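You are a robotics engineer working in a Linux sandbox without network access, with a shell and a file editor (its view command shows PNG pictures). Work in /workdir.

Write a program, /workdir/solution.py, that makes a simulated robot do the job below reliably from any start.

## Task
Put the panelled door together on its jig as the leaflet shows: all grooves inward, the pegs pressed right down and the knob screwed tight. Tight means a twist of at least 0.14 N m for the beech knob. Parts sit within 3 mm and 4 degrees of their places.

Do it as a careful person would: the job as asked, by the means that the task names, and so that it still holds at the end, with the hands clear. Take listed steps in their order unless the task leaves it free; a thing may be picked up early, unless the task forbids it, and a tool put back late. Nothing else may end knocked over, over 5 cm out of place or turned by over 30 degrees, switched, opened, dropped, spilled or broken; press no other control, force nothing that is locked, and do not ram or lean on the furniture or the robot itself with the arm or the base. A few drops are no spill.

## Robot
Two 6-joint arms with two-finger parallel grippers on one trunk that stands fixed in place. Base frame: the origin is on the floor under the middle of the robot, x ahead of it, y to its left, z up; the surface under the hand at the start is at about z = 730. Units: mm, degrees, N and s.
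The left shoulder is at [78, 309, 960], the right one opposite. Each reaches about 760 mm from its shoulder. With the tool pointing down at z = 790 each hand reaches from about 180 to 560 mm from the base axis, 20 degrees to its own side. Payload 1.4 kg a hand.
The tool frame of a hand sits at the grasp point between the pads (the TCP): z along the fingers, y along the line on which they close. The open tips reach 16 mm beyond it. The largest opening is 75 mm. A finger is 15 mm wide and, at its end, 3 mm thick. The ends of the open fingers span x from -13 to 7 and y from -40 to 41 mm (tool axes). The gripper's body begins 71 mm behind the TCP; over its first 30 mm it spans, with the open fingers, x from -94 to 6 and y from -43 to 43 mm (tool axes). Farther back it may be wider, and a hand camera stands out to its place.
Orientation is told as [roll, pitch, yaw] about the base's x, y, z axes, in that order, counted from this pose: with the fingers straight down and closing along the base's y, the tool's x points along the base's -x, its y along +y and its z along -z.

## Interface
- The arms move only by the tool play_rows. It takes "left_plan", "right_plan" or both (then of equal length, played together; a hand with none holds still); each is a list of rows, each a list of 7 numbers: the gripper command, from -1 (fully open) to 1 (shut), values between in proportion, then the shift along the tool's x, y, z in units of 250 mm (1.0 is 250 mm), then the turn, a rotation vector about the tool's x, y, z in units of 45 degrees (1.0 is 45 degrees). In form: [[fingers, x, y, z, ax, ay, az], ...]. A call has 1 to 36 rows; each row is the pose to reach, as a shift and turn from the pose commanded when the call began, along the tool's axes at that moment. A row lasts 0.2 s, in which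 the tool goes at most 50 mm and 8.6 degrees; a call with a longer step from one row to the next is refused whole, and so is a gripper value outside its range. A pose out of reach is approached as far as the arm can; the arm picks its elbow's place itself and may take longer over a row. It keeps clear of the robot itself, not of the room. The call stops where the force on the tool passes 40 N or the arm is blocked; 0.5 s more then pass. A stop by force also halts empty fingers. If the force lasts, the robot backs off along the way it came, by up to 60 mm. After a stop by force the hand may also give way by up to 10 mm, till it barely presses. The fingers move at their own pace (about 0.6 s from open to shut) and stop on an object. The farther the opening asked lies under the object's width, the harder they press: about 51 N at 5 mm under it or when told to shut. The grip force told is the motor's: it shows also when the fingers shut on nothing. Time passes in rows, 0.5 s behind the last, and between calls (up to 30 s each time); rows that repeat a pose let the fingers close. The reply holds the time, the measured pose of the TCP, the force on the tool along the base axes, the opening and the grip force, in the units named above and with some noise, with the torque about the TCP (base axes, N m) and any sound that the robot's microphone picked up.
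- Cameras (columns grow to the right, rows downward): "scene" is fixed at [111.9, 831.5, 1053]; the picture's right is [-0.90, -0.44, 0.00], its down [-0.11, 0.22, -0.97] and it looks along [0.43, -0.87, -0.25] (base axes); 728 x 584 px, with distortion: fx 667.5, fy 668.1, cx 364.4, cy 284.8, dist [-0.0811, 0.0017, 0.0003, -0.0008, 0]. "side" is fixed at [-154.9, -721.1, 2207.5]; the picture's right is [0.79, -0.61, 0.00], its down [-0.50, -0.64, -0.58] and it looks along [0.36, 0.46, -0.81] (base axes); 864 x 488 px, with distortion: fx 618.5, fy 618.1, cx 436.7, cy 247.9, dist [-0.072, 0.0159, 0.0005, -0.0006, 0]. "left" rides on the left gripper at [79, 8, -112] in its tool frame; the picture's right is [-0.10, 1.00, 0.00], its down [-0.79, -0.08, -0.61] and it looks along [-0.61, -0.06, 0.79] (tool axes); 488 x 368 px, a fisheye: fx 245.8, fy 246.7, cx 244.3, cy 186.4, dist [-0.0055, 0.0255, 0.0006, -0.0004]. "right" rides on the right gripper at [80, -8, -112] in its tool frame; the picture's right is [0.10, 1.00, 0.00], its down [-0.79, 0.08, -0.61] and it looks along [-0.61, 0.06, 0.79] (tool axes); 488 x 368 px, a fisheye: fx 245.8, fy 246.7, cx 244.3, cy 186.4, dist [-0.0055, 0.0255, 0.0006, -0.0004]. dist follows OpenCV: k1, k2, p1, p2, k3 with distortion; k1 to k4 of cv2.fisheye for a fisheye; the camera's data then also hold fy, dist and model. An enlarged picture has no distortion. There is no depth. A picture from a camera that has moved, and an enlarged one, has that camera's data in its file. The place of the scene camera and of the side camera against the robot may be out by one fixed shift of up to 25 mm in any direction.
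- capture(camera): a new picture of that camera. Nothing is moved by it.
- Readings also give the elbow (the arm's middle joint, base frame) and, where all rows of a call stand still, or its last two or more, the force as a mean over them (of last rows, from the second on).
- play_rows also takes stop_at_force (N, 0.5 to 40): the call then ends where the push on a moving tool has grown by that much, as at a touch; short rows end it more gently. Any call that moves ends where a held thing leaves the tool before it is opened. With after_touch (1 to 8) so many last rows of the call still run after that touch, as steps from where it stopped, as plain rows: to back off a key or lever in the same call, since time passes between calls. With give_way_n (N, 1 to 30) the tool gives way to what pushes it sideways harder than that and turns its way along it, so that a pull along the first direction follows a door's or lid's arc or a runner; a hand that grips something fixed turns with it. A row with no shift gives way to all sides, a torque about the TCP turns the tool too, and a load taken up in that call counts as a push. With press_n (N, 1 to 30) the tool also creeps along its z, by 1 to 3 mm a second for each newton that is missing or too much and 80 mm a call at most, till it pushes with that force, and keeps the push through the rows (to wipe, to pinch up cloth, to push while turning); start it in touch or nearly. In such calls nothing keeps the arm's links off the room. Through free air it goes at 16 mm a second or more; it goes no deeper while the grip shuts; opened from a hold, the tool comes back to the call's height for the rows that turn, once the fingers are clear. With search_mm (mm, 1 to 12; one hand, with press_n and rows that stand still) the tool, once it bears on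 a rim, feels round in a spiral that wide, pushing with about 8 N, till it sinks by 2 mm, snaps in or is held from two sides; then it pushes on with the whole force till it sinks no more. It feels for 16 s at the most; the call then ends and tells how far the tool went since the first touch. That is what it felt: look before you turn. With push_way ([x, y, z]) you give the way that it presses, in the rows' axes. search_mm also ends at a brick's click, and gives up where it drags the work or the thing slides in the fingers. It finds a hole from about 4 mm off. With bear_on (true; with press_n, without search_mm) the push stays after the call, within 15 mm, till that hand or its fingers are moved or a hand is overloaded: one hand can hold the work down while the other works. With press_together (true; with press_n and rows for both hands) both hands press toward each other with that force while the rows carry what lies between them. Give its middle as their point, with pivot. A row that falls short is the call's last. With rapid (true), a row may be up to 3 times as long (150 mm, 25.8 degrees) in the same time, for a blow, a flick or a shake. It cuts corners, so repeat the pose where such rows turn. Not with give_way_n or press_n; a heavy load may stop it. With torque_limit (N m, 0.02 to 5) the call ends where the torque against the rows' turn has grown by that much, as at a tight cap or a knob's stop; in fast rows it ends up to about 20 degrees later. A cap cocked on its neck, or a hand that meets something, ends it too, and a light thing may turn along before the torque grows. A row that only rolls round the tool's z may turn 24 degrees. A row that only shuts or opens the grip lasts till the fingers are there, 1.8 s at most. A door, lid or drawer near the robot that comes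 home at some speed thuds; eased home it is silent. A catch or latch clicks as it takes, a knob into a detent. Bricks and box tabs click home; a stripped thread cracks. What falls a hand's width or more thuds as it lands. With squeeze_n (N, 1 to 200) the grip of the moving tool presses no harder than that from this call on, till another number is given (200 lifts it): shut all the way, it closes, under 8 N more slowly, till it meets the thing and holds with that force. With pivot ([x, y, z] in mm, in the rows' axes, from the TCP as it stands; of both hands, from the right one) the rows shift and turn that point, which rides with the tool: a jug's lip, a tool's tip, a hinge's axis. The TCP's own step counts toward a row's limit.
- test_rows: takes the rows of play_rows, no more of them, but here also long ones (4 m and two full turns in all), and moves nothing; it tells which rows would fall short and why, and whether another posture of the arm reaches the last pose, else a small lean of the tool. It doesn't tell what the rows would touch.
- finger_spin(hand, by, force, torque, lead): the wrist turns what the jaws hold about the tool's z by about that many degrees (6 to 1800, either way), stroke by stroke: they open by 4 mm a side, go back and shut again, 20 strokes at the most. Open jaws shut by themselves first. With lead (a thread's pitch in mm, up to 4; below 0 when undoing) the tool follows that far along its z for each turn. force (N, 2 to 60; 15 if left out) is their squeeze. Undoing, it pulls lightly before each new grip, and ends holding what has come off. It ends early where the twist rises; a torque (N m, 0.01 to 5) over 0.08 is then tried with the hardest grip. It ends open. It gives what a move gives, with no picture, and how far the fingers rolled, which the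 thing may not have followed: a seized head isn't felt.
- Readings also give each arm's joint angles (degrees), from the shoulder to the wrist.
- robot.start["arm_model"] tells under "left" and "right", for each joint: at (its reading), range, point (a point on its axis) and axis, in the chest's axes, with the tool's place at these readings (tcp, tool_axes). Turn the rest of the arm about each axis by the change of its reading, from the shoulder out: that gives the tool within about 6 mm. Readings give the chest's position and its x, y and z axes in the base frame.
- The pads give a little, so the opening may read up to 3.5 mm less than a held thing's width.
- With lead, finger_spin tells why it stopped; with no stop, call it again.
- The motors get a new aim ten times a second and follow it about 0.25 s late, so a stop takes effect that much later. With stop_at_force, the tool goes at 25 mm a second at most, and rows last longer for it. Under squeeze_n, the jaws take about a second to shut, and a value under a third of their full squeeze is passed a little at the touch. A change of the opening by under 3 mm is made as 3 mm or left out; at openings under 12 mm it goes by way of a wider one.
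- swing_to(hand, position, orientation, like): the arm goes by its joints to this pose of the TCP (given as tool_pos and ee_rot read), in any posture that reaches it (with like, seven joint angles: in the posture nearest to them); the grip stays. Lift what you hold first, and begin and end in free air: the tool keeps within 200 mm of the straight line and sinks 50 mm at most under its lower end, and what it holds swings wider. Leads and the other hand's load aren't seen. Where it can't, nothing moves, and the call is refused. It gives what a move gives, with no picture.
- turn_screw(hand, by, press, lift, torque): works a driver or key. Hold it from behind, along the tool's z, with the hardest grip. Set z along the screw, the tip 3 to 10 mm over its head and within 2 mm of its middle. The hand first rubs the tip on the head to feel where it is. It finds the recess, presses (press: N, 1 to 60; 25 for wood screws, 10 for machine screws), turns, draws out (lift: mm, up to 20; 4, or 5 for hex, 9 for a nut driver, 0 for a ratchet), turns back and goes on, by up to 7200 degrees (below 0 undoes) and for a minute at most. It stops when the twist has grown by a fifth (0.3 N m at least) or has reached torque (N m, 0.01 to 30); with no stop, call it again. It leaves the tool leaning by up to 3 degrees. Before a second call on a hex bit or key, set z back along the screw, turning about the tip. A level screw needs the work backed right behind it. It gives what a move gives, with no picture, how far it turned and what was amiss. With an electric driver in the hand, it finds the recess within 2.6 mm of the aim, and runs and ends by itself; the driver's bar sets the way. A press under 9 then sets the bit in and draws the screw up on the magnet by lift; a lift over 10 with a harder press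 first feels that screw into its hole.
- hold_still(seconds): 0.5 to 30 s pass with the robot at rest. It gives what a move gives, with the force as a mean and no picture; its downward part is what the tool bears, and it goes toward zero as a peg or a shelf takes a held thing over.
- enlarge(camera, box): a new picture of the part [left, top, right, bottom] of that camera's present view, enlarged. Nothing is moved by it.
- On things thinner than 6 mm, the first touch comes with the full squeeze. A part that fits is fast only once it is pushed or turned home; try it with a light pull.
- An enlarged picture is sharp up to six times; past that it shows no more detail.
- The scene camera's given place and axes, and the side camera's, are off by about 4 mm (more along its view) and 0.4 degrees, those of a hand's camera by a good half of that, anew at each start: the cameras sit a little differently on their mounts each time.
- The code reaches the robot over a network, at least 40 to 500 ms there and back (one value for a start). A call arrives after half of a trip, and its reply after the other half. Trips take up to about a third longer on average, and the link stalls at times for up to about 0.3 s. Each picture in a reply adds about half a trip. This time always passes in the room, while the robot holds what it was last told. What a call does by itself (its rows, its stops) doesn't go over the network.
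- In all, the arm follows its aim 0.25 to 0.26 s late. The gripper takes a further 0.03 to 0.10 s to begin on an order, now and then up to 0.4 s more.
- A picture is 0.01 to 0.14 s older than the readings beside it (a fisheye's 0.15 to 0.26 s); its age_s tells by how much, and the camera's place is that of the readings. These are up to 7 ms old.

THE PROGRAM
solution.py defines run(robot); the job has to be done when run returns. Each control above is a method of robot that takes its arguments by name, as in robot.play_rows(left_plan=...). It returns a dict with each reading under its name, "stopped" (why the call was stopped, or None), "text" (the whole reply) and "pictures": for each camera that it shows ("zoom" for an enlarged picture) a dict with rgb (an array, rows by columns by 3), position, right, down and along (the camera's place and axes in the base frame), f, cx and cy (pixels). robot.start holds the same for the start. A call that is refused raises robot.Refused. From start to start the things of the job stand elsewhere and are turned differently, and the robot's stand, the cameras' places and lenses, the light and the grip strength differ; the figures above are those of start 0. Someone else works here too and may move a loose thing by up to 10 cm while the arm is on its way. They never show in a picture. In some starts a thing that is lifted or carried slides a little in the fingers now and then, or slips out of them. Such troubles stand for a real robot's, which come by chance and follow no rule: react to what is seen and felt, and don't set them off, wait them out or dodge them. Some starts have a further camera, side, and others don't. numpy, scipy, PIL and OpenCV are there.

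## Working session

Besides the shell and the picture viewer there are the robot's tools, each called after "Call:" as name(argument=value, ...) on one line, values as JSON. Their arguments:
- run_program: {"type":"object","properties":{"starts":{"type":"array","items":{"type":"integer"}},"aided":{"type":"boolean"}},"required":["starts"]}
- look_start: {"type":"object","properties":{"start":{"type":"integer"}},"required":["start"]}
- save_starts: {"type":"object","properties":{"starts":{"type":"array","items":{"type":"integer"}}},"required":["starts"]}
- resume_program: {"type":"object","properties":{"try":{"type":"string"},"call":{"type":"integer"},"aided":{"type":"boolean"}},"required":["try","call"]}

Start 0 reads:
time: 0.0
left_tool_pos: [276.2, 442.5, 1010.9]
left_ee_rot: [0.7, 0.1, 0.2]
left_ft_force: [-0.7, -1.0, -0.4]
left_moment: [-0.05, 0.0, -0.02]
left_finger_gap: 75.0
left_gripper_force: 0.1
left_joint angles: [-28.4, 5.5, 0.0, 91.8, 82.5, 90.6, -28.2]
left_elbow: [100.0, 322.0, 1223.1]
right_tool_pos: [341.2, -197.9, 971.7]
right_ee_rot: [0.5, -0.1, 0.0]
right_ft_force: [0.0, 0.1, 0.2]
right_moment: [0.0, 0.0, 0.03]
right_finger_gap: 75.0
right_gripper_force: 0.0
right_joint angles: [17.2, 14.8, 0.0, 89.7, 75.2, 89.5, 17.2]
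right_elbow: [143.8, -274.0, 1215.1]
chest position: [0.1, -0.0, 959.9]
chest axes: [[1.0, -0.0002, 0.0], [0.0002, 1.0, 0.0], [0.0, 0.0, 1.0]]
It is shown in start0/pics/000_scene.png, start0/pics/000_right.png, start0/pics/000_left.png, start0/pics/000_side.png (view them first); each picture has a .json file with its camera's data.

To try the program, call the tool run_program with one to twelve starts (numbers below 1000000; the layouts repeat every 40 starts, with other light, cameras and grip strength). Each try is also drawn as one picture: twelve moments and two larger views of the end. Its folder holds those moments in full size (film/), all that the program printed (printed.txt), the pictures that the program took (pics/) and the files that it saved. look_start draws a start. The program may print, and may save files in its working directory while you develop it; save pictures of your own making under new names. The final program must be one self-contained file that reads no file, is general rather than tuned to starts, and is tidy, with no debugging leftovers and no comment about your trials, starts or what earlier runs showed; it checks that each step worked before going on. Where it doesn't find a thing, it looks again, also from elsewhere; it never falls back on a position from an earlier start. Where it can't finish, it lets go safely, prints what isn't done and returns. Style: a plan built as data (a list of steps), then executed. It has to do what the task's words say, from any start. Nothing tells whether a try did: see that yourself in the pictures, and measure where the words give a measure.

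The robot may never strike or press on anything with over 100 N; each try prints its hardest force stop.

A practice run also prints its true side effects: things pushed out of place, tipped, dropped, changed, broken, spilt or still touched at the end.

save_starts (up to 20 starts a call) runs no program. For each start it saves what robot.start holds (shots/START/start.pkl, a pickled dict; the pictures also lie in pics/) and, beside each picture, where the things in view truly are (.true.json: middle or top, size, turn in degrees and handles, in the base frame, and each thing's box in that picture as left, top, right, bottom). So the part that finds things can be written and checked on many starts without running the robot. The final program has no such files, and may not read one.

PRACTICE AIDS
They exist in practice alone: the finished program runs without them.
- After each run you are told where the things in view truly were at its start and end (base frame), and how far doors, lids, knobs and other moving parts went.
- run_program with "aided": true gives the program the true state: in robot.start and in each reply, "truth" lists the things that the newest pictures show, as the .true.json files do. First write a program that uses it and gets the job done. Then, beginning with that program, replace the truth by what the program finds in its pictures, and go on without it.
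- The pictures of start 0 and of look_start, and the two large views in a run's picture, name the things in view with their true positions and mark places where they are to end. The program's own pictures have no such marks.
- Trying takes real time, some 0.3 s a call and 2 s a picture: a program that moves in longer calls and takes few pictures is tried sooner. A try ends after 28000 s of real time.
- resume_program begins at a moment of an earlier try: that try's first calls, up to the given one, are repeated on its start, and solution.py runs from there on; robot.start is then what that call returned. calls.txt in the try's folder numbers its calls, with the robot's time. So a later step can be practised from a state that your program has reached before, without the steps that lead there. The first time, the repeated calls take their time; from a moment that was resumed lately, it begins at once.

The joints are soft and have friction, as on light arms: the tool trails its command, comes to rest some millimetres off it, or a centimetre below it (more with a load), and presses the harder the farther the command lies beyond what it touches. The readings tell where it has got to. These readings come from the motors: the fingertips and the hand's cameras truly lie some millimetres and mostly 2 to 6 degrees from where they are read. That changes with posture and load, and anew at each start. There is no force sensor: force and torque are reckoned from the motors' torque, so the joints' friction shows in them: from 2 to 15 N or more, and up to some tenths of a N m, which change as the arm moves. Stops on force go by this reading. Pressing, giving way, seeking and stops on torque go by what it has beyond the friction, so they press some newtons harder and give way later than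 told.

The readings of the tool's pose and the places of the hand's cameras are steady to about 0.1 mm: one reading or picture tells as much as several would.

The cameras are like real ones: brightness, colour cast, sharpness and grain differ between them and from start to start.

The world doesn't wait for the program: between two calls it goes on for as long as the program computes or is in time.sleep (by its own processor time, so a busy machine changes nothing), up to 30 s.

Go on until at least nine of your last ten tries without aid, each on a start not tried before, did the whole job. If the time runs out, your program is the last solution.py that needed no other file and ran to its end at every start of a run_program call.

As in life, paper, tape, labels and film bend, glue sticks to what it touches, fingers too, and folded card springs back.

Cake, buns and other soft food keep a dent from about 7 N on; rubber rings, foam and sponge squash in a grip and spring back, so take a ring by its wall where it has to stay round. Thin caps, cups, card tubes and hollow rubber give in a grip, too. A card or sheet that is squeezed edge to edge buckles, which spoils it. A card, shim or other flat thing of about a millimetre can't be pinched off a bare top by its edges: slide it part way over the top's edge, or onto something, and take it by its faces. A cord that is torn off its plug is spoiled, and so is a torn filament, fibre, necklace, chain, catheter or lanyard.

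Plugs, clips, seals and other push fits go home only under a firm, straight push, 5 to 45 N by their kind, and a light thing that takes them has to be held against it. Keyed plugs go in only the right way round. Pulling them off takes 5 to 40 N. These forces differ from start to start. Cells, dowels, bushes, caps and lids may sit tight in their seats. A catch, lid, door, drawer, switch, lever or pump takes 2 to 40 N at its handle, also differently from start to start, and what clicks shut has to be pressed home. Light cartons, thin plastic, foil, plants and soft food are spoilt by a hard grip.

```bash
cd /workdir; ls -laR . | head -50; for f in start0/pics/*.json; do echo $f; cat $f; echo; done; nproc; free -g; python3 -c "import cv2, scipy, numpy; print(cv2.__version__, scipy.__version__, numpy.__version__)"
```

```text
.:
total 16
drwxr-xr-x  4 agent agent 4096 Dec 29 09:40 .
drwxr-xr-x 22 root  root  4096 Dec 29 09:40 ..
drwxr-xr-x  2 agent agent 4096 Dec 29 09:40 pics
drwxr-xr-x  3 agent agent 4096 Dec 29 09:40 start0

./pics:
total 8
drwxr-xr-x 2 agent agent 4096 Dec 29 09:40 .
drwxr-xr-x 4 agent agent 4096 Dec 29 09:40 ..

./start0:
total 12
drwxr-xr-x 3 agent agent 4096 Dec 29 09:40 .
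drwxr-xr-x 4 agent agent 4096 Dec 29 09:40 ..
drwxr-xr-x 2 agent agent 4096 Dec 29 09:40 pics

./start0/pics:
total 1780
drwxr-xr-x 2 agent agent   4096 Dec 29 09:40 .
drwxr-xr-x 3 agent agent   4096 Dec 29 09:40 ..
-rw-r--r-- 1 agent agent    274 Jan  1  1970 000_left.json
-rw-r--r-- 1 agent agent 270638 Jan  1  1970 000_left.png
-rw-r--r-- 1 agent agent    273 Jan  1  1970 000_right.json
-rw-r--r-- 1 agent agent 258541 Jan  1  1970 000_right.png
-rw-r--r-- 1 agent agent    275 Jan  1  1970 000_scene.json
-rw-r--r-- 1 agent agent 565980 Jan  1  1970 000_scene.png
-rw-r--r-- 1 agent agent    275 Jan  1  1970 000_side.json
-rw-r--r-- 1 agent agent 688197 Jan  1  1970 000_side.png
start0/pics/000_left.json
{"position": [196.5, 448.6, 1123.2], "right": [0.0927, 0.9956, 0.0122], "down": [0.7887, -0.0809, 0.6094], "along": [0.6078, -0.0468, -0.7927], "f": 245.8, "cx": 244.3, "cy": 186.4, "fy": 246.7, "dist": [-0.0055, 0.0255, 0.0006, -0.0004], "model": "fisheye", "age_s": 0.189}
start0/pics/000_right.json
{"position": [260.7, -207.1, 1083.8], "right": [-0.0984, 0.9951, 0.0098], "down": [0.7858, 0.0717, 0.6144], "along": [0.6107, 0.0681, -0.7889], "f": 245.8, "cx": 244.3, "cy": 186.4, "fy": 246.7, "dist": [-0.0055, 0.0255, 0.0006, -0.0004], "model": "fisheye", "age_s": 0.22}
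start0/pics/000_scene.json
{"position": [111.9, 831.5, 1053.0], "right": [-0.8986, -0.4388, 0.0], "down": [-0.108, 0.2211, -0.9693], "along": [0.4253, -0.8709, -0.2461], "f": 667.5, "cx": 364.4, "cy": 284.8, "fy": 668.1, "dist": [-0.0811, 0.0017, 0.0003, -0.0008, 0], "model": "radial", "age_s": 0.028}
start0/pics/000_side.json
{"position": [-154.9, -721.1, 2207.5], "right": [0.7898, -0.6133, 0.0], "down": [-0.4979, -0.6411, -0.584], "along": [0.3582, 0.4613, -0.8117], "f": 618.5, "cx": 436.7, "cy": 247.9, "fy": 618.1, "dist": [-0.072, 0.0159, 0.0005, -0.0006, 0], "model": "radial", "age_s": 0.046}
2
               total        used        free      shared  buff/cache   available
Mem:               3           0           3           0           0           3
Swap:              0           0           0
4.12.0 1.16.1 2.3.5
```

View /workdir/start0/pics/000_scene.png

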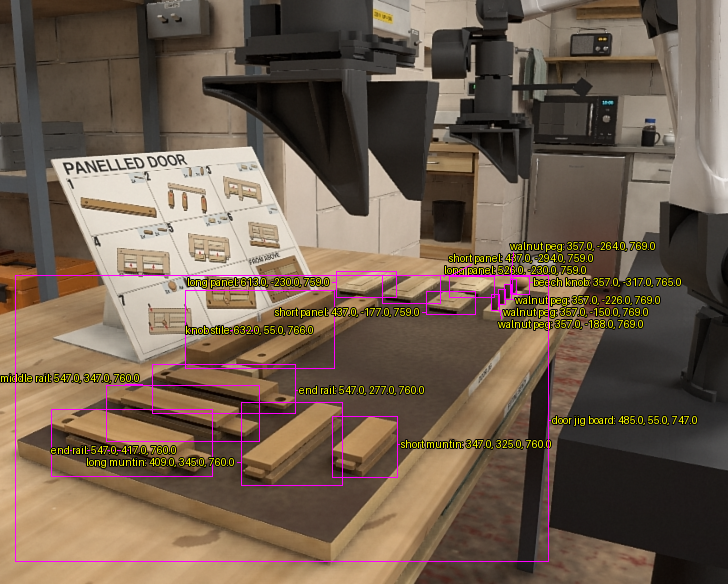

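View /workdir/start0/pics/000_right.png

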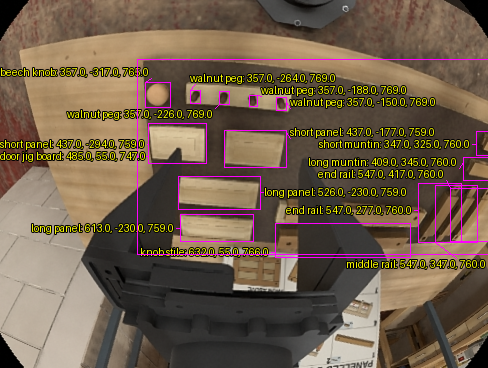

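View /workdir/start0/pics/000_left.png

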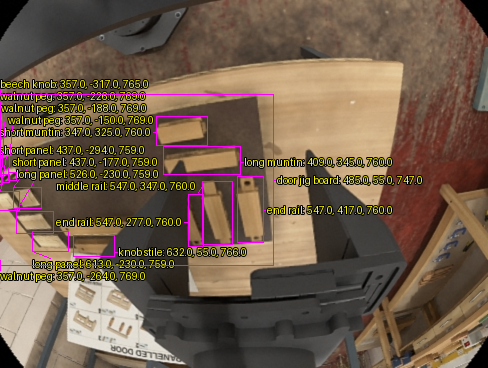

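View /workdir/start0/pics/000_side.png

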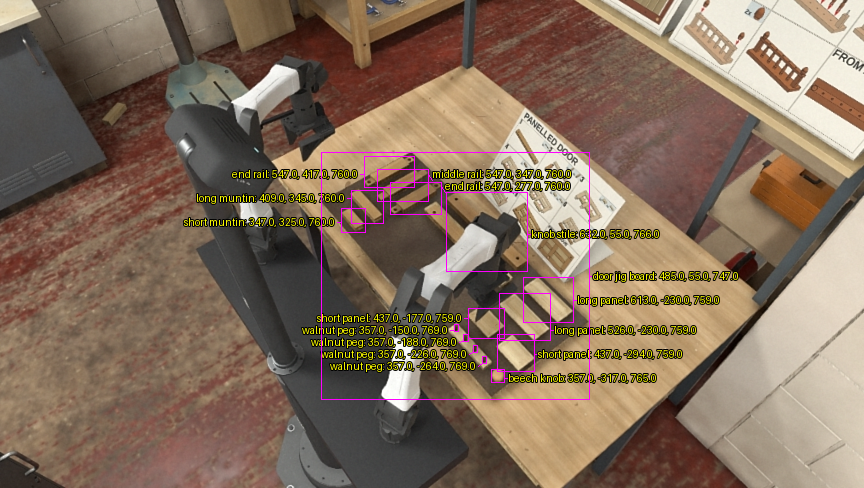

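Call:
save_starts(starts=[0,1,2,3,4,5,6,7,8,9,10,11,12,13,14,15,16,17,18,19])

```text
shots/0: start.pkl, pics/000_scene.true.json, pics/000_right.true.json, pics/000_left.true.json, pics/000_side.true.json
shots/1: start.pkl, pics/000_scene.true.json, pics/000_right.true.json, pics/000_left.true.json, pics/000_side.true.json
shots/2: start.pkl, pics/000_scene.true.json, pics/000_right.true.json, pics/000_left.true.json, pics/000_side.true.json
shots/3: start.pkl, pics/000_scene.true.json, pics/000_right.true.json, pics/000_left.true.json, pics/000_side.true.json
shots/4: start.pkl, pics/000_scene.true.json, pics/000_right.true.json, pics/000_left.true.json, pics/000_side.true.json
shots/5: start.pkl, pics/000_scene.true.json, pics/000_right.true.json, pics/000_left.true.json, pics/000_side.true.json
shots/6: start.pkl, pics/000_scene.true.json, pics/000_right.true.json, pics/000_left.true.json, pics/000_side.true.json
shots/7: start.pkl, pics/000_scene.true.json, pics/000_right.true.json, pics/000_left.true.json, pics/000_side.true.json
shots/8: start.pkl, pics/000_scene.true.json, pics/000_right.true.json, pics/000_left.true.json, pics/000_side.true.json
shots/9: start.pkl, pics/000_scene.true.json, pics/000_right.true.json, pics/000_left.true.json, pics/000_side.true.json
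shots/10: start.pkl, pics/000_scene.true.json, pics/000_right.true.json, pics/000_left.true.json, pics/000_side.true.json
shots/11: start.pkl, pics/000_scene.true.json, pics/000_right.true.json, pics/000_left.true.json, pics/000_side.true.json
shots/12: start.pkl, pics/000_scene.true.json, pics/000_right.true.json, pics/000_left.true.json, pics/000_side.true.json
shots/13: start.pkl, pics/000_scene.true.json, pics/000_right.true.json, pics/000_left.true.json, pics/000_side.true.json
shots/14: start.pkl, pics/000_scene.true.json, pics/000_right.true.json, pics/000_left.true.json, pics/000_side.true.json
shots/15: start.pkl, pics/000_scene.true.json, pics/000_right.true.json, pics/000_left.true.json, pics/000_side.true.json
shots/16: start.pkl, pics/000_scene.true.json, pics/000_right.true.json, pics/000_left.true.json, pics/000_side.true.json
shots/17: start.pkl, pics/000_scene.true.json, pics/000_right.true.json, pics/000_left.true.json, pics/000_side.true.json
shots/18: start.pkl, pics/000_scene.true.json, pics/000_right.true.json, pics/000_left.true.json, pics/000_side.true.json
shots/19: start.pkl, pics/000_scene.true.json, pics/000_right.true.json, pics/000_left.true.json, pics/000_side.true.json
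```

Call:
save_starts(starts=[20,21,22,23,24,25,26,27,28,29,30,31,32,33,34,35,36,37,38,39])

```text
shots/20: start.pkl, pics/000_scene.true.json, pics/000_right.true.json, pics/000_left.true.json, pics/000_side.true.json
shots/21: start.pkl, pics/000_scene.true.json, pics/000_right.true.json, pics/000_left.true.json, pics/000_side.true.json
shots/22: start.pkl, pics/000_scene.true.json, pics/000_right.true.json, pics/000_left.true.json, pics/000_side.true.json
shots/23: start.pkl, pics/000_scene.true.json, pics/000_right.true.json, pics/000_left.true.json, pics/000_side.true.json
shots/24: start.pkl, pics/000_scene.true.json, pics/000_right.true.json, pics/000_left.true.json, pics/000_side.true.json
shots/25: start.pkl, pics/000_scene.true.json, pics/000_right.true.json, pics/000_left.true.json, pics/000_side.true.json
shots/26: start.pkl, pics/000_scene.true.json, pics/000_right.true.json, pics/000_left.true.json, pics/000_side.true.json
shots/27: start.pkl, pics/000_scene.true.json, pics/000_right.true.json, pics/000_left.true.json, pics/000_side.true.json
shots/28: start.pkl, pics/000_scene.true.json, pics/000_right.true.json, pics/000_left.true.json, pics/000_side.true.json
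shots/29: start.pkl, pics/000_scene.true.json, pics/000_right.true.json, pics/000_left.true.json, pics/000_side.true.json
shots/30: start.pkl, pics/000_scene.true.json, pics/000_right.true.json, pics/000_left.true.json, pics/000_side.true.json
shots/31: start.pkl, pics/000_scene.true.json, pics/000_right.true.json, pics/000_left.true.json, pics/000_side.true.json
shots/32: start.pkl, pics/000_scene.true.json, pics/000_right.true.json, pics/000_left.true.json, pics/000_side.true.json
shots/33: start.pkl, pics/000_scene.true.json, pics/000_right.true.json, pics/000_left.true.json, pics/000_side.true.json
shots/34: start.pkl, pics/000_scene.true.json, pics/000_right.true.json, pics/000_left.true.json, pics/000_side.true.json
shots/35: start.pkl, pics/000_scene.true.json, pics/000_right.true.json, pics/000_left.true.json, pics/000_side.true.json
shots/36: start.pkl, pics/000_scene.true.json, pics/000_right.true.json, pics/000_left.true.json, pics/000_side.true.json
shots/37: start.pkl, pics/000_scene.true.json, pics/000_right.true.json, pics/000_left.true.json, pics/000_side.true.json
shots/38: start.pkl, pics/000_scene.true.json, pics/000_right.true.json, pics/000_left.true.json, pics/000_side.true.json
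shots/39: start.pkl, pics/000_scene.true.json, pics/000_right.true.json, pics/000_left.true.json, pics/000_side.true.json
```

```bash
cd /workdir; ls shots/0 shots/0/pics; cat shots/0/pics/000_side.true.json; echo; python3 -c "
import pickle
d=pickle.load(open('shots/0/start.pkl','rb'))
for k,v in d.items():
    if k=='pictures':
        for c,p in v.items(): print(c,{a:(b if a!='rgb' else b.shape) for a,b in p.items()})
    else: print(k,v)
"
```

```text
shots/0:
pics
start.pkl

shots/0/pics:
000_left.json
000_left.png
000_left.true.json
000_right.json
000_right.png
000_right.true.json
000_scene.json
000_scene.png
000_scene.true.json
000_side.json
000_side.png
000_side.true.json
{"time_s": 0.0, "things": [{"name": "knob stile", "centre": [632.0, 55.0, 766.0], "size": [320.0, 38.0, 32.0], "yaw": -90.0, "tilt": 0, "foot_top_z": [750.0, 782.0], "box": [446, 192, 527, 271]}, {"name": "end rail", "centre": [547.0, 277.0, 760.0], "size": [40.0, 180.0, 20.0], "yaw": -90.0, "tilt": 0, "foot_top_z": [750.0, 770.0], "box": [390, 182, 441, 214]}, {"name": "end rail", "centre": [547.0, 417.0, 760.0], "size": [40.0, 180.0, 20.0], "yaw": -90.0, "tilt": 0, "foot_top_z": [750.0, 770.0], "box": [364, 156, 414, 187]}, {"name": "middle rail", "centre": [547.0, 347.0, 760.0], "size": [36.0, 180.0, 20.0], "yaw": -90.0, "tilt": 0, "foot_top_z": [750.0, 770.0], "box": [377, 169, 428, 201]}, {"name": "long muntin", "centre": [409.0, 345.0, 760.0], "size": [138.0, 30.0, 20.0], "yaw": -90.0, "tilt": 0, "foot_top_z": [750.0, 770.0], "box": [351, 190, 383, 223]}, {"name": "short muntin", "centre": [347.0, 325.0, 760.0], "size": [86.0, 30.0, 20.0], "yaw": -90.0, "tilt": 0, "foot_top_z": [750.0, 770.0], "box": [341, 208, 365, 232]}, {"name": "long panel", "centre": [613.0, -230.0, 759.0], "size":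 [138.0, 56.0, 18.0], "yaw": -90.0, "tilt": 0, "foot_top_z": [750.0, 768.0], "box": [523, 277, 573, 322]}, {"name": "short panel", "centre": [437.0, -177.0, 759.0], "size": [86.0, 56.0, 18.0], "yaw": -90.0, "tilt": 0, "foot_top_z": [750.0, 768.0], "box": [468, 308, 504, 338]}, {"name": "long panel", "centre": [526.0, -230.0, 759.0], "size": [138.0, 56.0, 18.0], "yaw": -90.0, "tilt": 0, "foot_top_z": [750.0, 768.0], "box": [499, 293, 550, 340]}, {"name": "short panel", "centre": [437.0, -294.0, 759.0], "size": [86.0, 56.0, 18.0], "yaw": -90.0, "tilt": 0, "foot_top_z": [750.0, 768.0], "box": [497, 334, 534, 371]}, {"name": "walnut peg", "centre": [357.0, -150.0, 769.0], "size": [10.0, 10.0, 34.0], "yaw": -90.0, "tilt": 0, "foot_top_z": [752.0, 786.0], "box": [454, 324, 458, 331]}, {"name": "walnut peg", "centre": [357.0, -188.0, 769.0], "size": [10.0, 10.0, 34.0], "yaw": -90.0, "tilt": 0, "foot_top_z": [752.0, 786.0], "box": [463, 334, 468, 341]}, {"name": "walnut peg", "centre": [357.0, -226.0, 769.0], "size": [10.0, 10.0, 34.0], "yaw": -90.0, "tilt": 0, "foot_top_z": [752.0, 786.0], "box": [473, 345, 477, 352]}, {"name": "walnut peg", "centre": [357.0, -264.0, 769.0], "size": [10.0, 10.0, 34.0], "yaw": -90.0, "tilt": 0, "foot_top_z": [752.0, 786.0], "box": [482, 356, 486, 363]}, {"name": "beech knob", "centre": [357.0, -317.0, 765.0], "size": [30.0, 30.0, 30.0], "yaw": -90.0, "tilt": 0, "foot_top_z": [750.0, 780.0], "box": [491, 369, 504, 382]}, {"name": "door jig board", "centre": [485.0, 55.0, 747.0], "size": [800.0, 346.0, 34.0], "yaw": -90.0, "tilt": 0, "foot_top_z": [730.0, 764.0], "box": [321, 152, 589, 399]}]}
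stopped None
text time: 0.0
left_tool_pos: [276.2, 442.5, 1010.9]
left_ee_rot: [0.7, 0.1, 0.2]
left_ft_force: [-0.7, -1.0, -0.4]
left_moment: [-0.05, 0.0, -0.02]
left_finger_gap: 75.0
left_gripper_force: 0.1
left_joint angles: [-28.4, 5.5, 0.0, 91.8, 82.5, 90.6, -28.2]
left_elbow: [100.0, 322.0, 1223.1]
right_tool_pos: [341.2, -197.9, 971.7]
right_ee_rot: [0.5, -0.1, 0.0]
right_ft_force: [0.0, 0.1, 0.2]
right_moment: [0.0, 0.0, 0.03]
right_finger_gap: 75.0
right_gripper_force: 0.0
right_joint angles: [17.2, 14.8, 0.0, 89.7, 75.2, 89.5, 17.2]
right_elbow: [143.8, -274.0, 1215.1]
chest position: [0.1, -0.0, 959.9]
chest axes: [[1.0, -0.0002, 0.0], [0.0002, 1.0, 0.0], [0.0, 0.0, 1.0]]
time 0.0
left_tool_pos [276.2, 442.5, 1010.9]
left_ee_rot [0.7, 0.1, 0.2]
left_ft_force [-0.7, -1.0, -0.4]
left_moment [-0.05, 0.0, -0.02]
left_finger_gap 75.0
left_gripper_force 0.1
left_joint angles [-28.4, 5.5, 0.0, 91.8, 82.5, 90.6, -28.2]
left_elbow [100.0, 322.0, 1223.1]
right_tool_pos [341.2, -197.9, 971.7]
right_ee_rot [0.5, -0.1, 0.0]
right_ft_force [0.0, 0.1, 0.2]
right_moment [0.0, 0.0, 0.03]
right_finger_gap 75.0
right_gripper_force 0.0
right_joint angles [17.2, 14.8, 0.0, 89.7, 75.2, 89.5, 17.2]
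right_elbow [143.8, -274.0, 1215.1]
chest position [0.1, -0.0, 959.9]
chest axes [[1.0, -0.0002, 0.0], [0.0002, 1.0, 0.0], [0.0, 0.0, 1.0]]
scene {'position': array([ 111.9,  831.5, 1053. ]), 'right': array([-0.8986, -0.4388,  0.    ]), 'down': array([-0.108 ,  0.2211, -0.9693]), 'along': array([ 0.4253, -0.8709, -0.2461]), 'f': 667.5, 'cx': 364.4, 'cy': 284.8, 'fy': 668.1, 'dist': array([-0.0811,  0.0017,  0.0003, -0.0008,  0.    ]), 'model': 'radial', 'age_s': 0.028, 'rgb': (584, 728, 3)}
right {'position': array([ 260.7, -207.1, 1083.8]), 'right': array([-0.0984,  0.9951,  0.0098]), 'down': array([0.7858, 0.0717, 0.6144]), 'along': array([ 0.6107,  0.0681, -0.7889]), 'f': 245.8, 'cx': 244.3, 'cy': 186.4, 'fy': 246.7, 'dist': array([-0.0055,  0.0255,  0.0006, -0.0004]), 'model': 'fisheye', 'age_s': 0.22, 'rgb': (368, 488, 3)}
left {'position': array([ 196.5,  448.6, 1123.2]), 'right': array([0.0927, 0.9956, 0.0122]), 'down': array([ 0.7887, -0.0809,  0.6094]), 'along': array([ 0.6078, -0.0468, -0.7927]), 'f': 245.8, 'cx': 244.3, 'cy': 186.4, 'fy': 246.7, 'dist': array([-0.0055,  0.0255,  0.0006, -0.0004]), 'model': 'fisheye', 'age_s': 0.189, 'rgb': (368, 488, 3)}
side {'position': array([-154.9, -721.1, 2207.5]), 'right': array([ 0.7898, -0.6133,  0.    ]), 'down': array([-0.4979, -0.6411, -0.584 ]), 'along': array([ 0.3582,  0.4613, -0.8117]), 'f': 618.5, 'cx': 436.7, 'cy': 247.9, 'fy': 618.1, 'dist': array([-0.072 ,  0.0159,  0.0005, -0.0006,  0.    ]), 'model': 'radial', 'age_s': 0.046, 'rgb': (488, 864, 3)}
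arm_model {'left': {'at': [-28.4, 5.51, 0.0, 91.78, 82.5, 90.65, -28.21], 'range': [[-148.0, 173.0], [-88.0, 118.0], [0.0, 0.0], [2.0, 175.0], [-88.0, 88.0], [2.0, 178.0], [-118.0, 118.0]], 'point': [[60.0, 300.0, -40.9], [77.6, 309.5, 0.0], [77.6, 309.5, 0.0], [99.9, 321.5, 262.8], [320.4, 440.8, 291.2], [355.3, 459.7, 217.4], [320.5, 441.3, 181.9]], 'axis': [[0.0, 0.0, -1.0], [-0.4757, 0.8796, 0.0], [0.0, 0.0, 0.0], [-0.4757, 0.8796, 0.0], [-0.4757, 0.8796, 0.0], [0.8796, 0.4756, 0.0038], [0.002, -0.0118, 0.9999]], 'slides': [False, False, False, False, False, False, False], 'tcp': [276.3, 442.7, 51.0], 'tool_axes': [[-1.0, -0.0034, 0.002], [-0.0034, 0.9999, 0.0118], [-0.002, 0.0118, -0.9999]]}, 'right': {'at': [17.19, 14.81, 0.0, 89.68, 75.23, 89.53, 17.22], 'range': [[-148.0, 173.0], [-88.0, 118.0], [0.0, 0.0], [2.0, 175.0], [-88.0, 88.0], [2.0, 178.0], [-118.0, 118.0]], 'point': [[60.0, -300.0, -40.9], [79.1, -294.1, 0.0], [79.1, -294.1, 0.0], [143.6, -274.1, 255.2], [384.5, -199.6, 252.0], [422.6, -187.9, 178.2], [385.0, -199.2, 142.7]], 'axis': [[0.0, 0.0, 1.0], [-0.2955, 0.9554, 0.0], [0.0, 0.0, 0.0], [-0.2955, 0.9554, 0.0], [-0.2955, 0.9554, 0.0], [-0.9553, -0.2955, -0.0049], [0.0023, 0.0093, -1.0]], 'slides': [False, False, False, False, False, False, False], 'tcp': [341.2, -198.0, 11.7], 'tool_axes': [[-1.0, 0.0006, -0.0023], [0.0006, 1.0, 0.0093], [0.0023, 0.0093, -1.0]]}}
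```

```bash
cd /workdir; cat > /tmp/a.py <<'E'
import json,glob,pickle
for s in range(40):
    th={}
    allth=[]
    for c in ['side','scene','left','right']:
        try: d=json.load(open(f'shots/{s}/pics/000_{c}.true.json'))
        except: continue
        for t in d['things']:
            k=(t['name'],tuple(t['centre']))
            if k not in th: th[k]=t
    d=pickle.load(open(f'shots/{s}/start.pkl','rb'))
    print('==',s,list(d['pictures']),d['left_tool_pos'],d['right_tool_pos'],d['chest position'], d['chest axes'][0])
    if s<8:
      for k,t in th.items(): print('   ',t['name'],t['centre'],t['size'],t['yaw'],{a:b for a,b in t.items() if a not in('name','centre','size','yaw','box','tilt','foot_top_z')})
    else:
      for k,t in th.items():
        if 'jig' in t['name'] or 'stile' in t['name']: print('   ',t['name'],t['centre'],t['size'],t['yaw'])
E
python3 /tmp/a.py
```

```text
== 0 ['scene', 'right', 'left', 'side'] [276.2, 442.5, 1010.9] [341.2, -197.9, 971.7] [0.1, -0.0, 959.9] [1.0, -0.0002, 0.0]
    knob stile [632.0, 55.0, 766.0] [320.0, 38.0, 32.0] -90.0 {}
    end rail [547.0, 277.0, 760.0] [40.0, 180.0, 20.0] -90.0 {}
    end rail [547.0, 417.0, 760.0] [40.0, 180.0, 20.0] -90.0 {}
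    middle rail [547.0, 347.0, 760.0] [36.0, 180.0, 20.0] -90.0 {}
    long muntin [409.0, 345.0, 760.0] [138.0, 30.0, 20.0] -90.0 {}
    short muntin [347.0, 325.0, 760.0] [86.0, 30.0, 20.0] -90.0 {}
    long panel [613.0, -230.0, 759.0] [138.0, 56.0, 18.0] -90.0 {}
    short panel [437.0, -177.0, 759.0] [86.0, 56.0, 18.0] -90.0 {}
    long panel [526.0, -230.0, 759.0] [138.0, 56.0, 18.0] -90.0 {}
    short panel [437.0, -294.0, 759.0] [86.0, 56.0, 18.0] -90.0 {}
    walnut peg [357.0, -150.0, 769.0] [10.0, 10.0, 34.0] -90.0 {}
    walnut peg [357.0, -188.0, 769.0] [10.0, 10.0, 34.0] -90.0 {}
    walnut peg [357.0, -226.0, 769.0] [10.0, 10.0, 34.0] -90.0 {}
    walnut peg [357.0, -264.0, 769.0] [10.0, 10.0, 34.0] -90.0 {}
    beech knob [357.0, -317.0, 765.0] [30.0, 30.0, 30.0] -90.0 {}
    door jig board [485.0, 55.0, 747.0] [800.0, 346.0, 34.0] -90.0 {}
== 1 ['scene', 'right', 'left', 'side'] [301.6, 138.8, 971.6] [305.9, -131.2, 971.4] [0.1, 0.1, 960.0] [1.0, -0.0002, 0.0]
    knob stile [532.0, 105.0, 766.0] [320.0, 38.0, 32.0] -90.0 {}
    end rail [447.0, 327.0, 760.0] [40.0, 180.0, 20.0] -90.0 {}
    end rail [447.0, 467.0, 760.0] [40.0, 180.0, 20.0] -90.0 {}
    middle rail [447.0, 397.0, 760.0] [36.0, 180.0, 20.0] -90.0 {}
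    long muntin [309.0, 395.0, 760.0] [138.0, 30.0, 20.0] -90.0 {}
    short muntin [247.0, 375.0, 760.0] [86.0, 30.0, 20.0] -90.0 {}
    long panel [513.0, -180.0, 759.0] [138.0, 56.0, 18.0] -90.0 {}
    short panel [337.0, -127.0, 759.0] [86.0, 56.0, 18.0] -90.0 {}
    long panel [426.0, -180.0, 759.0] [138.0, 56.0, 18.0] -90.0 {}
    short panel [337.0, -244.0, 759.0] [86.0, 56.0, 18.0] -90.0 {}
    walnut peg [257.0, -100.0, 769.0] [10.0, 10.0, 34.0] -90.0 {}
    walnut peg [257.0, -138.0, 769.0] [10.0, 10.0, 34.0] -90.0 {}
    walnut peg [257.0, -176.0, 769.0] [10.0, 10.0, 34.0] -90.0 {}
    walnut peg [257.0, -214.0, 769.0] [10.0, 10.0, 34.0] -90.0 {}
    beech knob [257.0, -267.0, 765.0] [30.0, 30.0, 30.0] -90.0 {}
    door jig board [385.0, 105.0, 747.0] [800.0, 346.0, 34.0] -90.0 {}
== 2 ['scene', 'right', 'left', 'side'] [292.0, 160.6, 1017.6] [262.0, -462.1, 969.4] [0.1, -0.0, 960.0] [1.0, -0.0002, 0.0]
    knob stile [632.0, 105.0, 766.0] [320.0, 38.0, 32.0] -90.0 {}
    end rail [547.0, 327.0, 760.0] [40.0, 180.0, 20.0] -90.0 {}
    end rail [547.0, 467.0, 760.0] [40.0, 180.0, 20.0] -90.0 {}
    middle rail [547.0, 397.0, 760.0] [36.0, 180.0, 20.0] -90.0 {}
    long muntin [409.0, 395.0, 760.0] [138.0, 30.0, 20.0] -90.0 {}
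    short muntin [347.0, 375.0, 760.0] [86.0, 30.0, 20.0] -90.0 {}
    long panel [613.0, -180.0, 759.0] [138.0, 56.0, 18.0] -90.0 {}
    short panel [437.0, -127.0, 759.0] [86.0, 56.0, 18.0] -90.0 {}
    long panel [526.0, -180.0, 759.0] [138.0, 56.0, 18.0] -90.0 {}
    short panel [437.0, -244.0, 759.0] [86.0, 56.0, 18.0] -90.0 {}
    walnut peg [357.0, -100.0, 769.0] [10.0, 10.0, 34.0] -90.0 {}
    walnut peg [357.0, -138.0, 769.0] [10.0, 10.0, 34.0] -90.0 {}
    walnut peg [357.0, -176.0, 769.0] [10.0, 10.0, 34.0] -90.0 {}
    walnut peg [357.0, -214.0, 769.0] [10.0, 10.0, 34.0] -90.0 {}
    beech knob [357.0, -267.0, 765.0] [30.0, 30.0, 30.0] -90.0 {}
    door jig board [485.0, 105.0, 747.0] [800.0, 346.0, 34.0] -90.0 {}
== 3 ['scene', 'right', 'left', 'side'] [269.8, 45.5, 972.0] [314.5, -236.8, 1029.2] [0.1, 0.1, 960.0] [1.0, -0.0002, 0.0]
    knob stile [532.0, -45.0, 766.0] [320.0, 38.0, 32.0] -90.0 {}
    end rail [447.0, 177.0, 760.0] [40.0, 180.0, 20.0] -90.0 {}
    end rail [447.0, 317.0, 760.0] [40.0, 180.0, 20.0] -90.0 {}
    middle rail [447.0, 247.0, 760.0] [36.0, 180.0, 20.0] -90.0 {}
    long muntin [309.0, 245.0, 760.0] [138.0, 30.0, 20.0] -90.0 {}
    short muntin [247.0, 225.0, 760.0] [86.0, 30.0, 20.0] -90.0 {}
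    long panel [513.0, -330.0, 759.0] [138.0, 56.0, 18.0] -90.0 {}
    short panel [337.0, -277.0, 759.0] [86.0, 56.0, 18.0] -90.0 {}
    long panel [426.0, -330.0, 759.0] [138.0, 56.0, 18.0] -90.0 {}
    short panel [337.0, -394.0, 759.0] [86.0, 56.0, 18.0] -90.0 {}
    walnut peg [257.0, -250.0, 769.0] [10.0, 10.0, 34.0] -90.0 {}
    walnut peg [257.0, -288.0, 769.0] [10.0, 10.0, 34.0] -90.0 {}
    walnut peg [257.0, -326.0, 769.0] [10.0, 10.0, 34.0] -90.0 {}
    walnut peg [257.0, -364.0, 769.0] [10.0, 10.0, 34.0] -90.0 {}
    beech knob [257.0, -417.0, 765.0] [30.0, 30.0, 30.0] -90.0 {}
    door jig board [385.0, -45.0, 747.0] [800.0, 346.0, 34.0] -90.0 {}
== 4 ['scene', 'right', 'left', 'side'] [295.8, 157.8, 971.4] [263.7, -463.7, 972.2] [0.1, 0.0, 960.0] [1.0, -0.0002, 0.0]
    knob stile [632.0, 105.0, 766.0] [320.0, 38.0, 32.0] -90.0 {}
    end rail [547.0, 327.0, 760.0] [40.0, 180.0, 20.0] -90.0 {}
    end rail [547.0, 467.0, 760.0] [40.0, 180.0, 20.0] -90.0 {}
    middle rail [547.0, 397.0, 760.0] [36.0, 180.0, 20.0] -90.0 {}
    long muntin [409.0, 395.0, 760.0] [138.0, 30.0, 20.0] -90.0 {}
    short muntin [347.0, 375.0, 760.0] [86.0, 30.0, 20.0] -90.0 {}
    long panel [613.0, -180.0, 759.0] [138.0, 56.0, 18.0] -90.0 {}
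    short panel [437.0, -127.0, 759.0] [86.0, 56.0, 18.0] -90.0 {}
    long panel [526.0, -180.0, 759.0] [138.0, 56.0, 18.0] -90.0 {}
    short panel [437.0, -244.0, 759.0] [86.0, 56.0, 18.0] -90.0 {}
    walnut peg [357.0, -100.0, 769.0] [10.0, 10.0, 34.0] -90.0 {}
    walnut peg [357.0, -138.0, 769.0] [10.0, 10.0, 34.0] -90.0 {}
    walnut peg [357.0, -176.0, 769.0] [10.0, 10.0, 34.0] -90.0 {}
    walnut peg [357.0, -214.0, 769.0] [10.0, 10.0, 34.0] -90.0 {}
    beech knob [357.0, -267.0, 765.0] [30.0, 30.0, 30.0] -90.0 {}
    door jig board [485.0, 105.0, 747.0] [800.0, 346.0, 34.0] -90.0 {}
== 5 ['scene', 'right', 'left', 'side'] [271.2, 26.9, 972.1] [313.4, -295.2, 971.0] [-0.2, 0.1, 959.9] [1.0, -0.0002, 0.0]
    knob stile [482.0, -45.0, 766.0] [320.0, 38.0, 32.0] -90.0 {}
    end rail [397.0, 177.0, 760.0] [40.0, 180.0, 20.0] -90.0 {}
    end rail [397.0, 317.0, 760.0] [40.0, 180.0, 20.0] -90.0 {}
    middle rail [397.0, 247.0, 760.0] [36.0, 180.0, 20.0] -90.0 {}
    long muntin [259.0, 245.0, 760.0] [138.0, 30.0, 20.0] -90.0 {}
    short muntin [197.0, 225.0, 760.0] [86.0, 30.0, 20.0] -90.0 {}
    long panel [463.0, -330.0, 759.0] [138.0, 56.0, 18.0] -90.0 {}
    short panel [287.0, -277.0, 759.0] [86.0, 56.0, 18.0] -90.0 {}
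    long panel [376.0, -330.0, 759.0] [138.0, 56.0, 18.0] -90.0 {}
    short panel [287.0, -394.0, 759.0] [86.0, 56.0, 18.0] -90.0 {}
    walnut peg [207.0, -250.0, 769.0] [10.0, 10.0, 34.0] -90.0 {}
    walnut peg [207.0, -288.0, 769.0] [10.0, 10.0, 34.0] -90.0 {}
    walnut peg [207.0, -326.0, 769.0] [10.0, 10.0, 34.0] -90.0 {}
    walnut peg [207.0, -364.0, 769.0] [10.0, 10.0, 34.0] -90.0 {}
    beech knob [207.0, -417.0, 765.0] [30.0, 30.0, 30.0] -90.0 {}
    door jig board [335.0, -45.0, 747.0] [800.0, 346.0, 34.0] -90.0 {}
== 6 ['scene', 'right', 'left', 'side'] [269.6, 46.4, 972.0] [319.4, -294.5, 971.3] [0.0, 0.1, 960.1] [1.0, -0.0002, 0.0]
    knob stile [482.0, 5.0, 766.0] [320.0, 38.0, 32.0] -90.0 {}
    end rail [397.0, 227.0, 760.0] [40.0, 180.0, 20.0] -90.0 {}
    end rail [397.0, 367.0, 760.0] [40.0, 180.0, 20.0] -90.0 {}
    middle rail [397.0, 297.0, 760.0] [36.0, 180.0, 20.0] -90.0 {}
    long muntin [259.0, 295.0, 760.0] [138.0, 30.0, 20.0] -90.0 {}
    short muntin [197.0, 275.0, 760.0] [86.0, 30.0, 20.0] -90.0 {}
    long panel [463.0, -280.0, 759.0] [138.0, 56.0, 18.0] -90.0 {}
    short panel [287.0, -227.0, 759.0] [86.0, 56.0, 18.0] -90.0 {}
    long panel [376.0, -280.0, 759.0] [138.0, 56.0, 18.0] -90.0 {}
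    short panel [287.0, -344.0, 759.0] [86.0, 56.0, 18.0] -90.0 {}
    walnut peg [207.0, -200.0, 769.0] [10.0, 10.0, 34.0] -90.0 {}
    walnut peg [207.0, -238.0, 769.0] [10.0, 10.0, 34.0] -90.0 {}
    walnut peg [207.0, -276.0, 769.0] [10.0, 10.0, 34.0] -90.0 {}
    walnut peg [207.0, -314.0, 769.0] [10.0, 10.0, 34.0] -90.0 {}
    beech knob [207.0, -367.0, 765.0] [30.0, 30.0, 30.0] -90.0 {}
    door jig board [335.0, 5.0, 747.0] [800.0, 346.0, 34.0] -90.0 {}
== 7 ['scene', 'right', 'left', 'side'] [261.2, 77.1, 1002.8] [307.6, -246.4, 1002.6] [0.0, 0.0, 960.0] [1.0, -0.0002, 0.0]
    knob stile [632.0, 5.0, 766.0] [320.0, 38.0, 32.0] -90.0 {}
    end rail [547.0, 227.0, 760.0] [40.0, 180.0, 20.0] -90.0 {}
    end rail [547.0, 367.0, 760.0] [40.0, 180.0, 20.0] -90.0 {}
    middle rail [547.0, 297.0, 760.0] [36.0, 180.0, 20.0] -90.0 {}
    long muntin [409.0, 295.0, 760.0] [138.0, 30.0, 20.0] -90.0 {}
    short muntin [347.0, 275.0, 760.0] [86.0, 30.0, 20.0] -90.0 {}
    long panel [613.0, -280.0, 759.0] [138.0, 56.0, 18.0] -90.0 {}
    short panel [437.0, -227.0, 759.0] [86.0, 56.0, 18.0] -90.0 {}
    long panel [526.0, -280.0, 759.0] [138.0, 56.0, 18.0] -90.0 {}
    short panel [437.0, -344.0, 759.0] [86.0, 56.0, 18.0] -90.0 {}
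    walnut peg [357.0, -200.0, 769.0] [10.0, 10.0, 34.0] -90.0 {}
    walnut peg [357.0, -238.0, 769.0] [10.0, 10.0, 34.0] -90.0 {}
    walnut peg [357.0, -276.0, 769.0] [10.0, 10.0, 34.0] -90.0 {}
    walnut peg [357.0, -314.0, 769.0] [10.0, 10.0, 34.0] -90.0 {}
    beech knob [357.0, -367.0, 765.0] [30.0, 30.0, 30.0] -90.0 {}
    door jig board [485.0, 5.0, 747.0] [800.0, 346.0, 34.0] -90.0 {}
== 8 ['scene', 'right', 'left', 'side'] [276.8, 439.5, 969.8] [302.5, -139.7, 971.6] [0.1, 0.2, 959.9] [1.0, -0.0002, 0.0]
    knob stile [582.0, 55.0, 766.0] [320.0, 38.0, 32.0] -90.0
    door jig board [435.0, 55.0, 747.0] [800.0, 346.0, 34.0] -90.0
== 9 ['scene', 'right', 'left', 'side'] [309.0, 125.3, 971.7] [329.2, -217.4, 971.2] [-0.1, 0.1, 959.8] [1.0, -0.0002, 0.0]
    knob stile [582.0, 55.0, 766.0] [320.0, 38.0, 32.0] -90.0
    door jig board [435.0, 55.0, 747.0] [800.0, 346.0, 34.0] -90.0
== 10 ['scene', 'right', 'left', 'side'] [299.6, 150.1, 971.6] [296.1, -152.2, 1028.6] [0.1, 0.1, 959.9] [1.0, -0.0002, 0.0]
    knob stile [532.0, 105.0, 766.0] [320.0, 38.0, 32.0] -90.0
    door jig board [385.0, 105.0, 747.0] [800.0, 346.0, 34.0] -90.0
== 11 ['scene', 'right', 'left', 'side'] [290.7, 418.1, 967.1] [331.7, -212.3, 971.5] [-0.1, 0.1, 959.9] [1.0, -0.0002, 0.0]
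    knob stile [582.0, 5.0, 766.0] [320.0, 38.0, 32.0] -90.0
    door jig board [435.0, 5.0, 747.0] [800.0, 346.0, 34.0] -90.0
== 12 ['scene', 'right', 'left', 'side'] [314.2, 109.7, 972.2] [300.2, -145.7, 971.6] [-0.1, 0.0, 960.0] [1.0, -0.0002, 0.0]
    knob stile [582.0, 105.0, 766.0] [320.0, 38.0, 32.0] -90.0
    door jig board [435.0, 105.0, 747.0] [800.0, 346.0, 34.0] -90.0
== 13 ['scene', 'right', 'left', 'side'] [272.0, 28.8, 993.4] [328.0, -220.0, 971.6] [-0.1, 0.0, 960.1] [1.0, -0.0002, 0.0]
    knob stile [482.0, 5.0, 766.0] [320.0, 38.0, 32.0] -90.0
    door jig board [335.0, 5.0, 747.0] [800.0, 346.0, 34.0] -90.0
== 14 ['scene', 'right', 'left', 'side'] [307.3, 127.4, 971.8] [264.4, -463.8, 969.8] [0.2, 0.0, 960.1] [1.0, -0.0002, 0.0]
    knob stile [582.0, 105.0, 766.0] [320.0, 38.0, 32.0] -90.0
    door jig board [435.0, 105.0, 747.0] [800.0, 346.0, 34.0] -90.0
== 15 ['scene', 'right', 'left', 'side'] [305.7, 131.8, 971.9] [296.3, -152.3, 1022.9] [-0.1, -0.1, 960.2] [1.0, -0.0002, 0.0]
    knob stile [582.0, 105.0, 766.0] [320.0, 38.0, 32.0] -90.0
    door jig board [435.0, 105.0, 747.0] [800.0, 346.0, 34.0] -90.0
== 16 ['scene', 'right', 'left', 'side'] [272.3, 26.7, 992.6] [357.2, -286.1, 971.5] [0.0, 0.1, 960.0] [1.0, -0.0002, 0.0]
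    knob stile [532.0, -45.0, 766.0] [320.0, 38.0, 32.0] -90.0
    door jig board [385.0, -45.0, 747.0] [800.0, 346.0, 34.0] -90.0
== 17 ['scene', 'right', 'left', 'side'] [261.3, 76.0, 1015.2] [245.6, -483.6, 1008.5] [0.1, 0.0, 960.0] [1.0, -0.0002, 0.0]
    knob stile [582.0, 55.0, 766.0] [320.0, 38.0, 32.0] -90.0
    door jig board [435.0, 55.0, 747.0] [800.0, 346.0, 34.0] -90.0
== 18 ['scene', 'right', 'left', 'side'] [292.0, 418.5, 968.5] [355.2, -261.2, 971.4] [0.1, -0.2, 960.0] [1.0, -0.0002, 0.0]
    knob stile [582.0, 5.0, 766.0] [320.0, 38.0, 32.0] -90.0
    door jig board [435.0, 5.0, 747.0] [800.0, 346.0, 34.0] -90.0
== 19 ['scene', 'right', 'left', 'side'] [287.1, 420.9, 963.0] [229.5, -500.5, 970.2] [-0.1, -0.1, 960.0] [1.0, -0.0002, 0.0]
    knob stile [632.0, 5.0, 766.0] [320.0, 38.0, 32.0] -90.0
== 20 ['scene', 'right', 'left', 'side'] [278.9, 437.9, 969.5] [302.5, -140.2, 1007.5] [-0.0, -0.2, 959.9] [1.0, -0.0002, 0.0]
    knob stile [532.0, 55.0, 766.0] [320.0, 38.0, 32.0] -90.0
    door jig board [385.0, 55.0, 747.0] [800.0, 346.0, 34.0] -90.0
== 21 ['scene', 'right', 'left', 'side'] [306.9, 128.5, 1012.3] [298.1, -149.5, 1014.1] [0.1, -0.0, 960.0] [1.0, -0.0002, 0.0]
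    knob stile [482.0, 105.0, 766.0] [320.0, 38.0, 32.0] -90.0
    hinge stile [404.0, 105.0, 760.0] [320.0, 38.0, 20.0] -90.0
== 22 ['scene', 'right', 'left', 'side'] [259.0, 83.0, 992.7] [308.0, -246.1, 1032.9] [-0.1, 0.0, 960.0] [1.0, 0.0, 0.0]
    knob stile [632.0, 5.0, 766.0] [320.0, 38.0, 32.0] -90.0
    door jig board [485.0, 5.0, 747.0] [800.0, 346.0, 34.0] -90.0
== 23 ['scene', 'right', 'left', 'side'] [272.9, 18.4, 972.3] [268.3, -290.3, 971.0] [-0.1, -0.1, 960.1] [1.0, 0.0, 0.0]
    knob stile [532.0, -45.0, 766.0] [320.0, 38.0, 32.0] -90.0
    door jig board [385.0, -45.0, 747.0] [800.0, 346.0, 34.0] -90.0
== 24 ['scene', 'right', 'left', 'side'] [299.8, 402.1, 968.2] [211.0, -513.2, 970.8] [-0.0, -0.2, 960.0] [1.0, -0.0002, 0.0]
    knob stile [632.0, -45.0, 766.0] [320.0, 38.0, 32.0] -90.0
== 25 ['scene', 'right', 'left', 'side'] [293.7, 159.1, 997.3] [311.2, -121.9, 971.5] [-0.0, 0.1, 959.9] [1.0, -0.0002, 0.0]
    knob stile [582.0, 105.0, 766.0] [320.0, 38.0, 32.0] -90.0
    door jig board [435.0, 105.0, 747.0] [800.0, 346.0, 34.0] -90.0
== 26 ['scene', 'right', 'left', 'side'] [290.3, 416.9, 968.2] [352.0, -226.2, 971.4] [-0.1, 0.1, 960.0] [1.0, -0.0002, 0.0]
    knob stile [582.0, 5.0, 766.0] [320.0, 38.0, 32.0] -90.0
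    door jig board [435.0, 5.0, 747.0] [800.0, 346.0, 34.0] -90.0
== 27 ['scene', 'right', 'left', 'side'] [303.1, 141.0, 994.9] [252.3, -106.2, 1019.1] [0.0, -0.1, 960.0] [1.0, -0.0002, 0.0]
    knob stile [582.0, 105.0, 766.0] [320.0, 38.0, 32.0] -90.0
    door jig board [435.0, 105.0, 747.0] [800.0, 346.0, 34.0] -90.0
== 28 ['scene', 'right', 'left', 'side'] [291.2, 418.7, 969.0] [339.6, -199.8, 971.3] [0.1, -0.1, 959.8] [1.0, -0.0002, 0.0]
    knob stile [582.0, 5.0, 766.0] [320.0, 38.0, 32.0] -90.0
    door jig board [435.0, 5.0, 747.0] [800.0, 346.0, 34.0] -90.0
== 29 ['scene', 'right', 'left', 'side'] [277.1, 440.0, 968.6] [337.9, -203.2, 971.6] [0.0, 0.0, 960.0] [1.0, -0.0002, 0.0]
    knob stile [582.0, 55.0, 766.0] [320.0, 38.0, 32.0] -90.0
    door jig board [435.0, 55.0, 747.0] [800.0, 346.0, 34.0] -90.0
== 30 ['scene', 'right', 'left', 'side'] [295.0, 153.8, 1024.5] [293.8, -158.3, 971.5] [-0.1, -0.0, 960.1] [1.0, -0.0002, 0.0]
    knob stile [532.0, 105.0, 766.0] [320.0, 38.0, 32.0] -90.0
    door jig board [385.0, 105.0, 747.0] [800.0, 346.0, 34.0] -90.0
== 31 ['scene', 'right', 'left', 'side'] [260.8, 462.4, 970.3] [258.3, -90.1, 1004.6] [0.1, -0.2, 959.9] [1.0, -0.0002, 0.0]
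    knob stile [582.0, 105.0, 766.0] [320.0, 38.0, 32.0] -90.0
    door jig board [435.0, 105.0, 747.0] [800.0, 346.0, 34.0] -90.0
== 32 ['scene', 'right', 'left', 'side'] [288.1, 421.5, 997.5] [343.4, -194.9, 971.8] [-0.1, 0.1, 960.1] [1.0, -0.0002, 0.0]
    knob stile [632.0, 5.0, 766.0] [320.0, 38.0, 32.0] -90.0
    door jig board [485.0, 5.0, 747.0] [800.0, 346.0, 34.0] -90.0
== 33 ['scene', 'right', 'left', 'side'] [311.9, 119.6, 971.6] [300.2, -145.6, 971.4] [-0.0, 0.1, 960.1] [1.0, -0.0002, 0.0]
    knob stile [632.0, 105.0, 766.0] [320.0, 38.0, 32.0] -90.0
    door jig board [485.0, 105.0, 747.0] [800.0, 346.0, 34.0] -90.0
== 34 ['scene', 'right', 'left', 'side'] [268.0, 47.2, 993.8] [323.6, -226.2, 971.6] [-0.1, 0.0, 960.1] [1.0, -0.0002, 0.0]
    knob stile [482.0, 5.0, 766.0] [320.0, 38.0, 32.0] -90.0
    door jig board [335.0, 5.0, 747.0] [800.0, 346.0, 34.0] -90.0
== 35 ['scene', 'right', 'left', 'side'] [313.1, 116.7, 972.5] [255.9, -98.4, 1025.1] [0.2, -0.1, 960.0] [1.0, -0.0002, 0.0]
    knob stile [532.0, 105.0, 766.0] [320.0, 38.0, 32.0] -90.0
    door jig board [385.0, 105.0, 747.0] [800.0, 346.0, 34.0] -90.0
== 36 ['scene', 'right', 'left', 'side'] [295.7, 154.2, 1004.5] [305.5, -132.4, 1007.4] [0.1, -0.0, 959.9] [1.0, -0.0002, 0.0]
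    knob stile [482.0, 105.0, 766.0] [320.0, 38.0, 32.0] -90.0
    door jig board [335.0, 105.0, 747.0] [800.0, 346.0, 34.0] -90.0
== 37 ['scene', 'right', 'left', 'side'] [302.9, 386.6, 971.3] [303.5, -248.9, 1016.9] [0.1, -0.1, 959.9] [1.0, -0.0002, 0.0]
    knob stile [532.0, -45.0, 766.0] [320.0, 38.0, 32.0] -90.0
    door jig board [385.0, -45.0, 747.0] [800.0, 346.0, 34.0] -90.0
== 38 ['scene', 'right', 'left', 'side'] [258.2, 84.9, 1007.6] [343.9, -195.4, 971.4] [0.0, 0.0, 959.9] [1.0, -0.0002, 0.0]
    knob stile [532.0, 55.0, 766.0] [320.0, 38.0, 32.0] -90.0
    door jig board [385.0, 55.0, 747.0] [800.0, 346.0, 34.0] -90.0
== 39 ['scene', 'right', 'left', 'side'] [312.3, 115.0, 996.0] [347.3, -188.9, 971.5] [-0.0, -0.1, 960.0] [1.0, -0.0002, 0.0]
    knob stile [532.0, 105.0, 766.0] [320.0, 38.0, 32.0] -90.0
    door jig board [385.0, 105.0, 747.0] [800.0, 346.0, 34.0] -90.0
```

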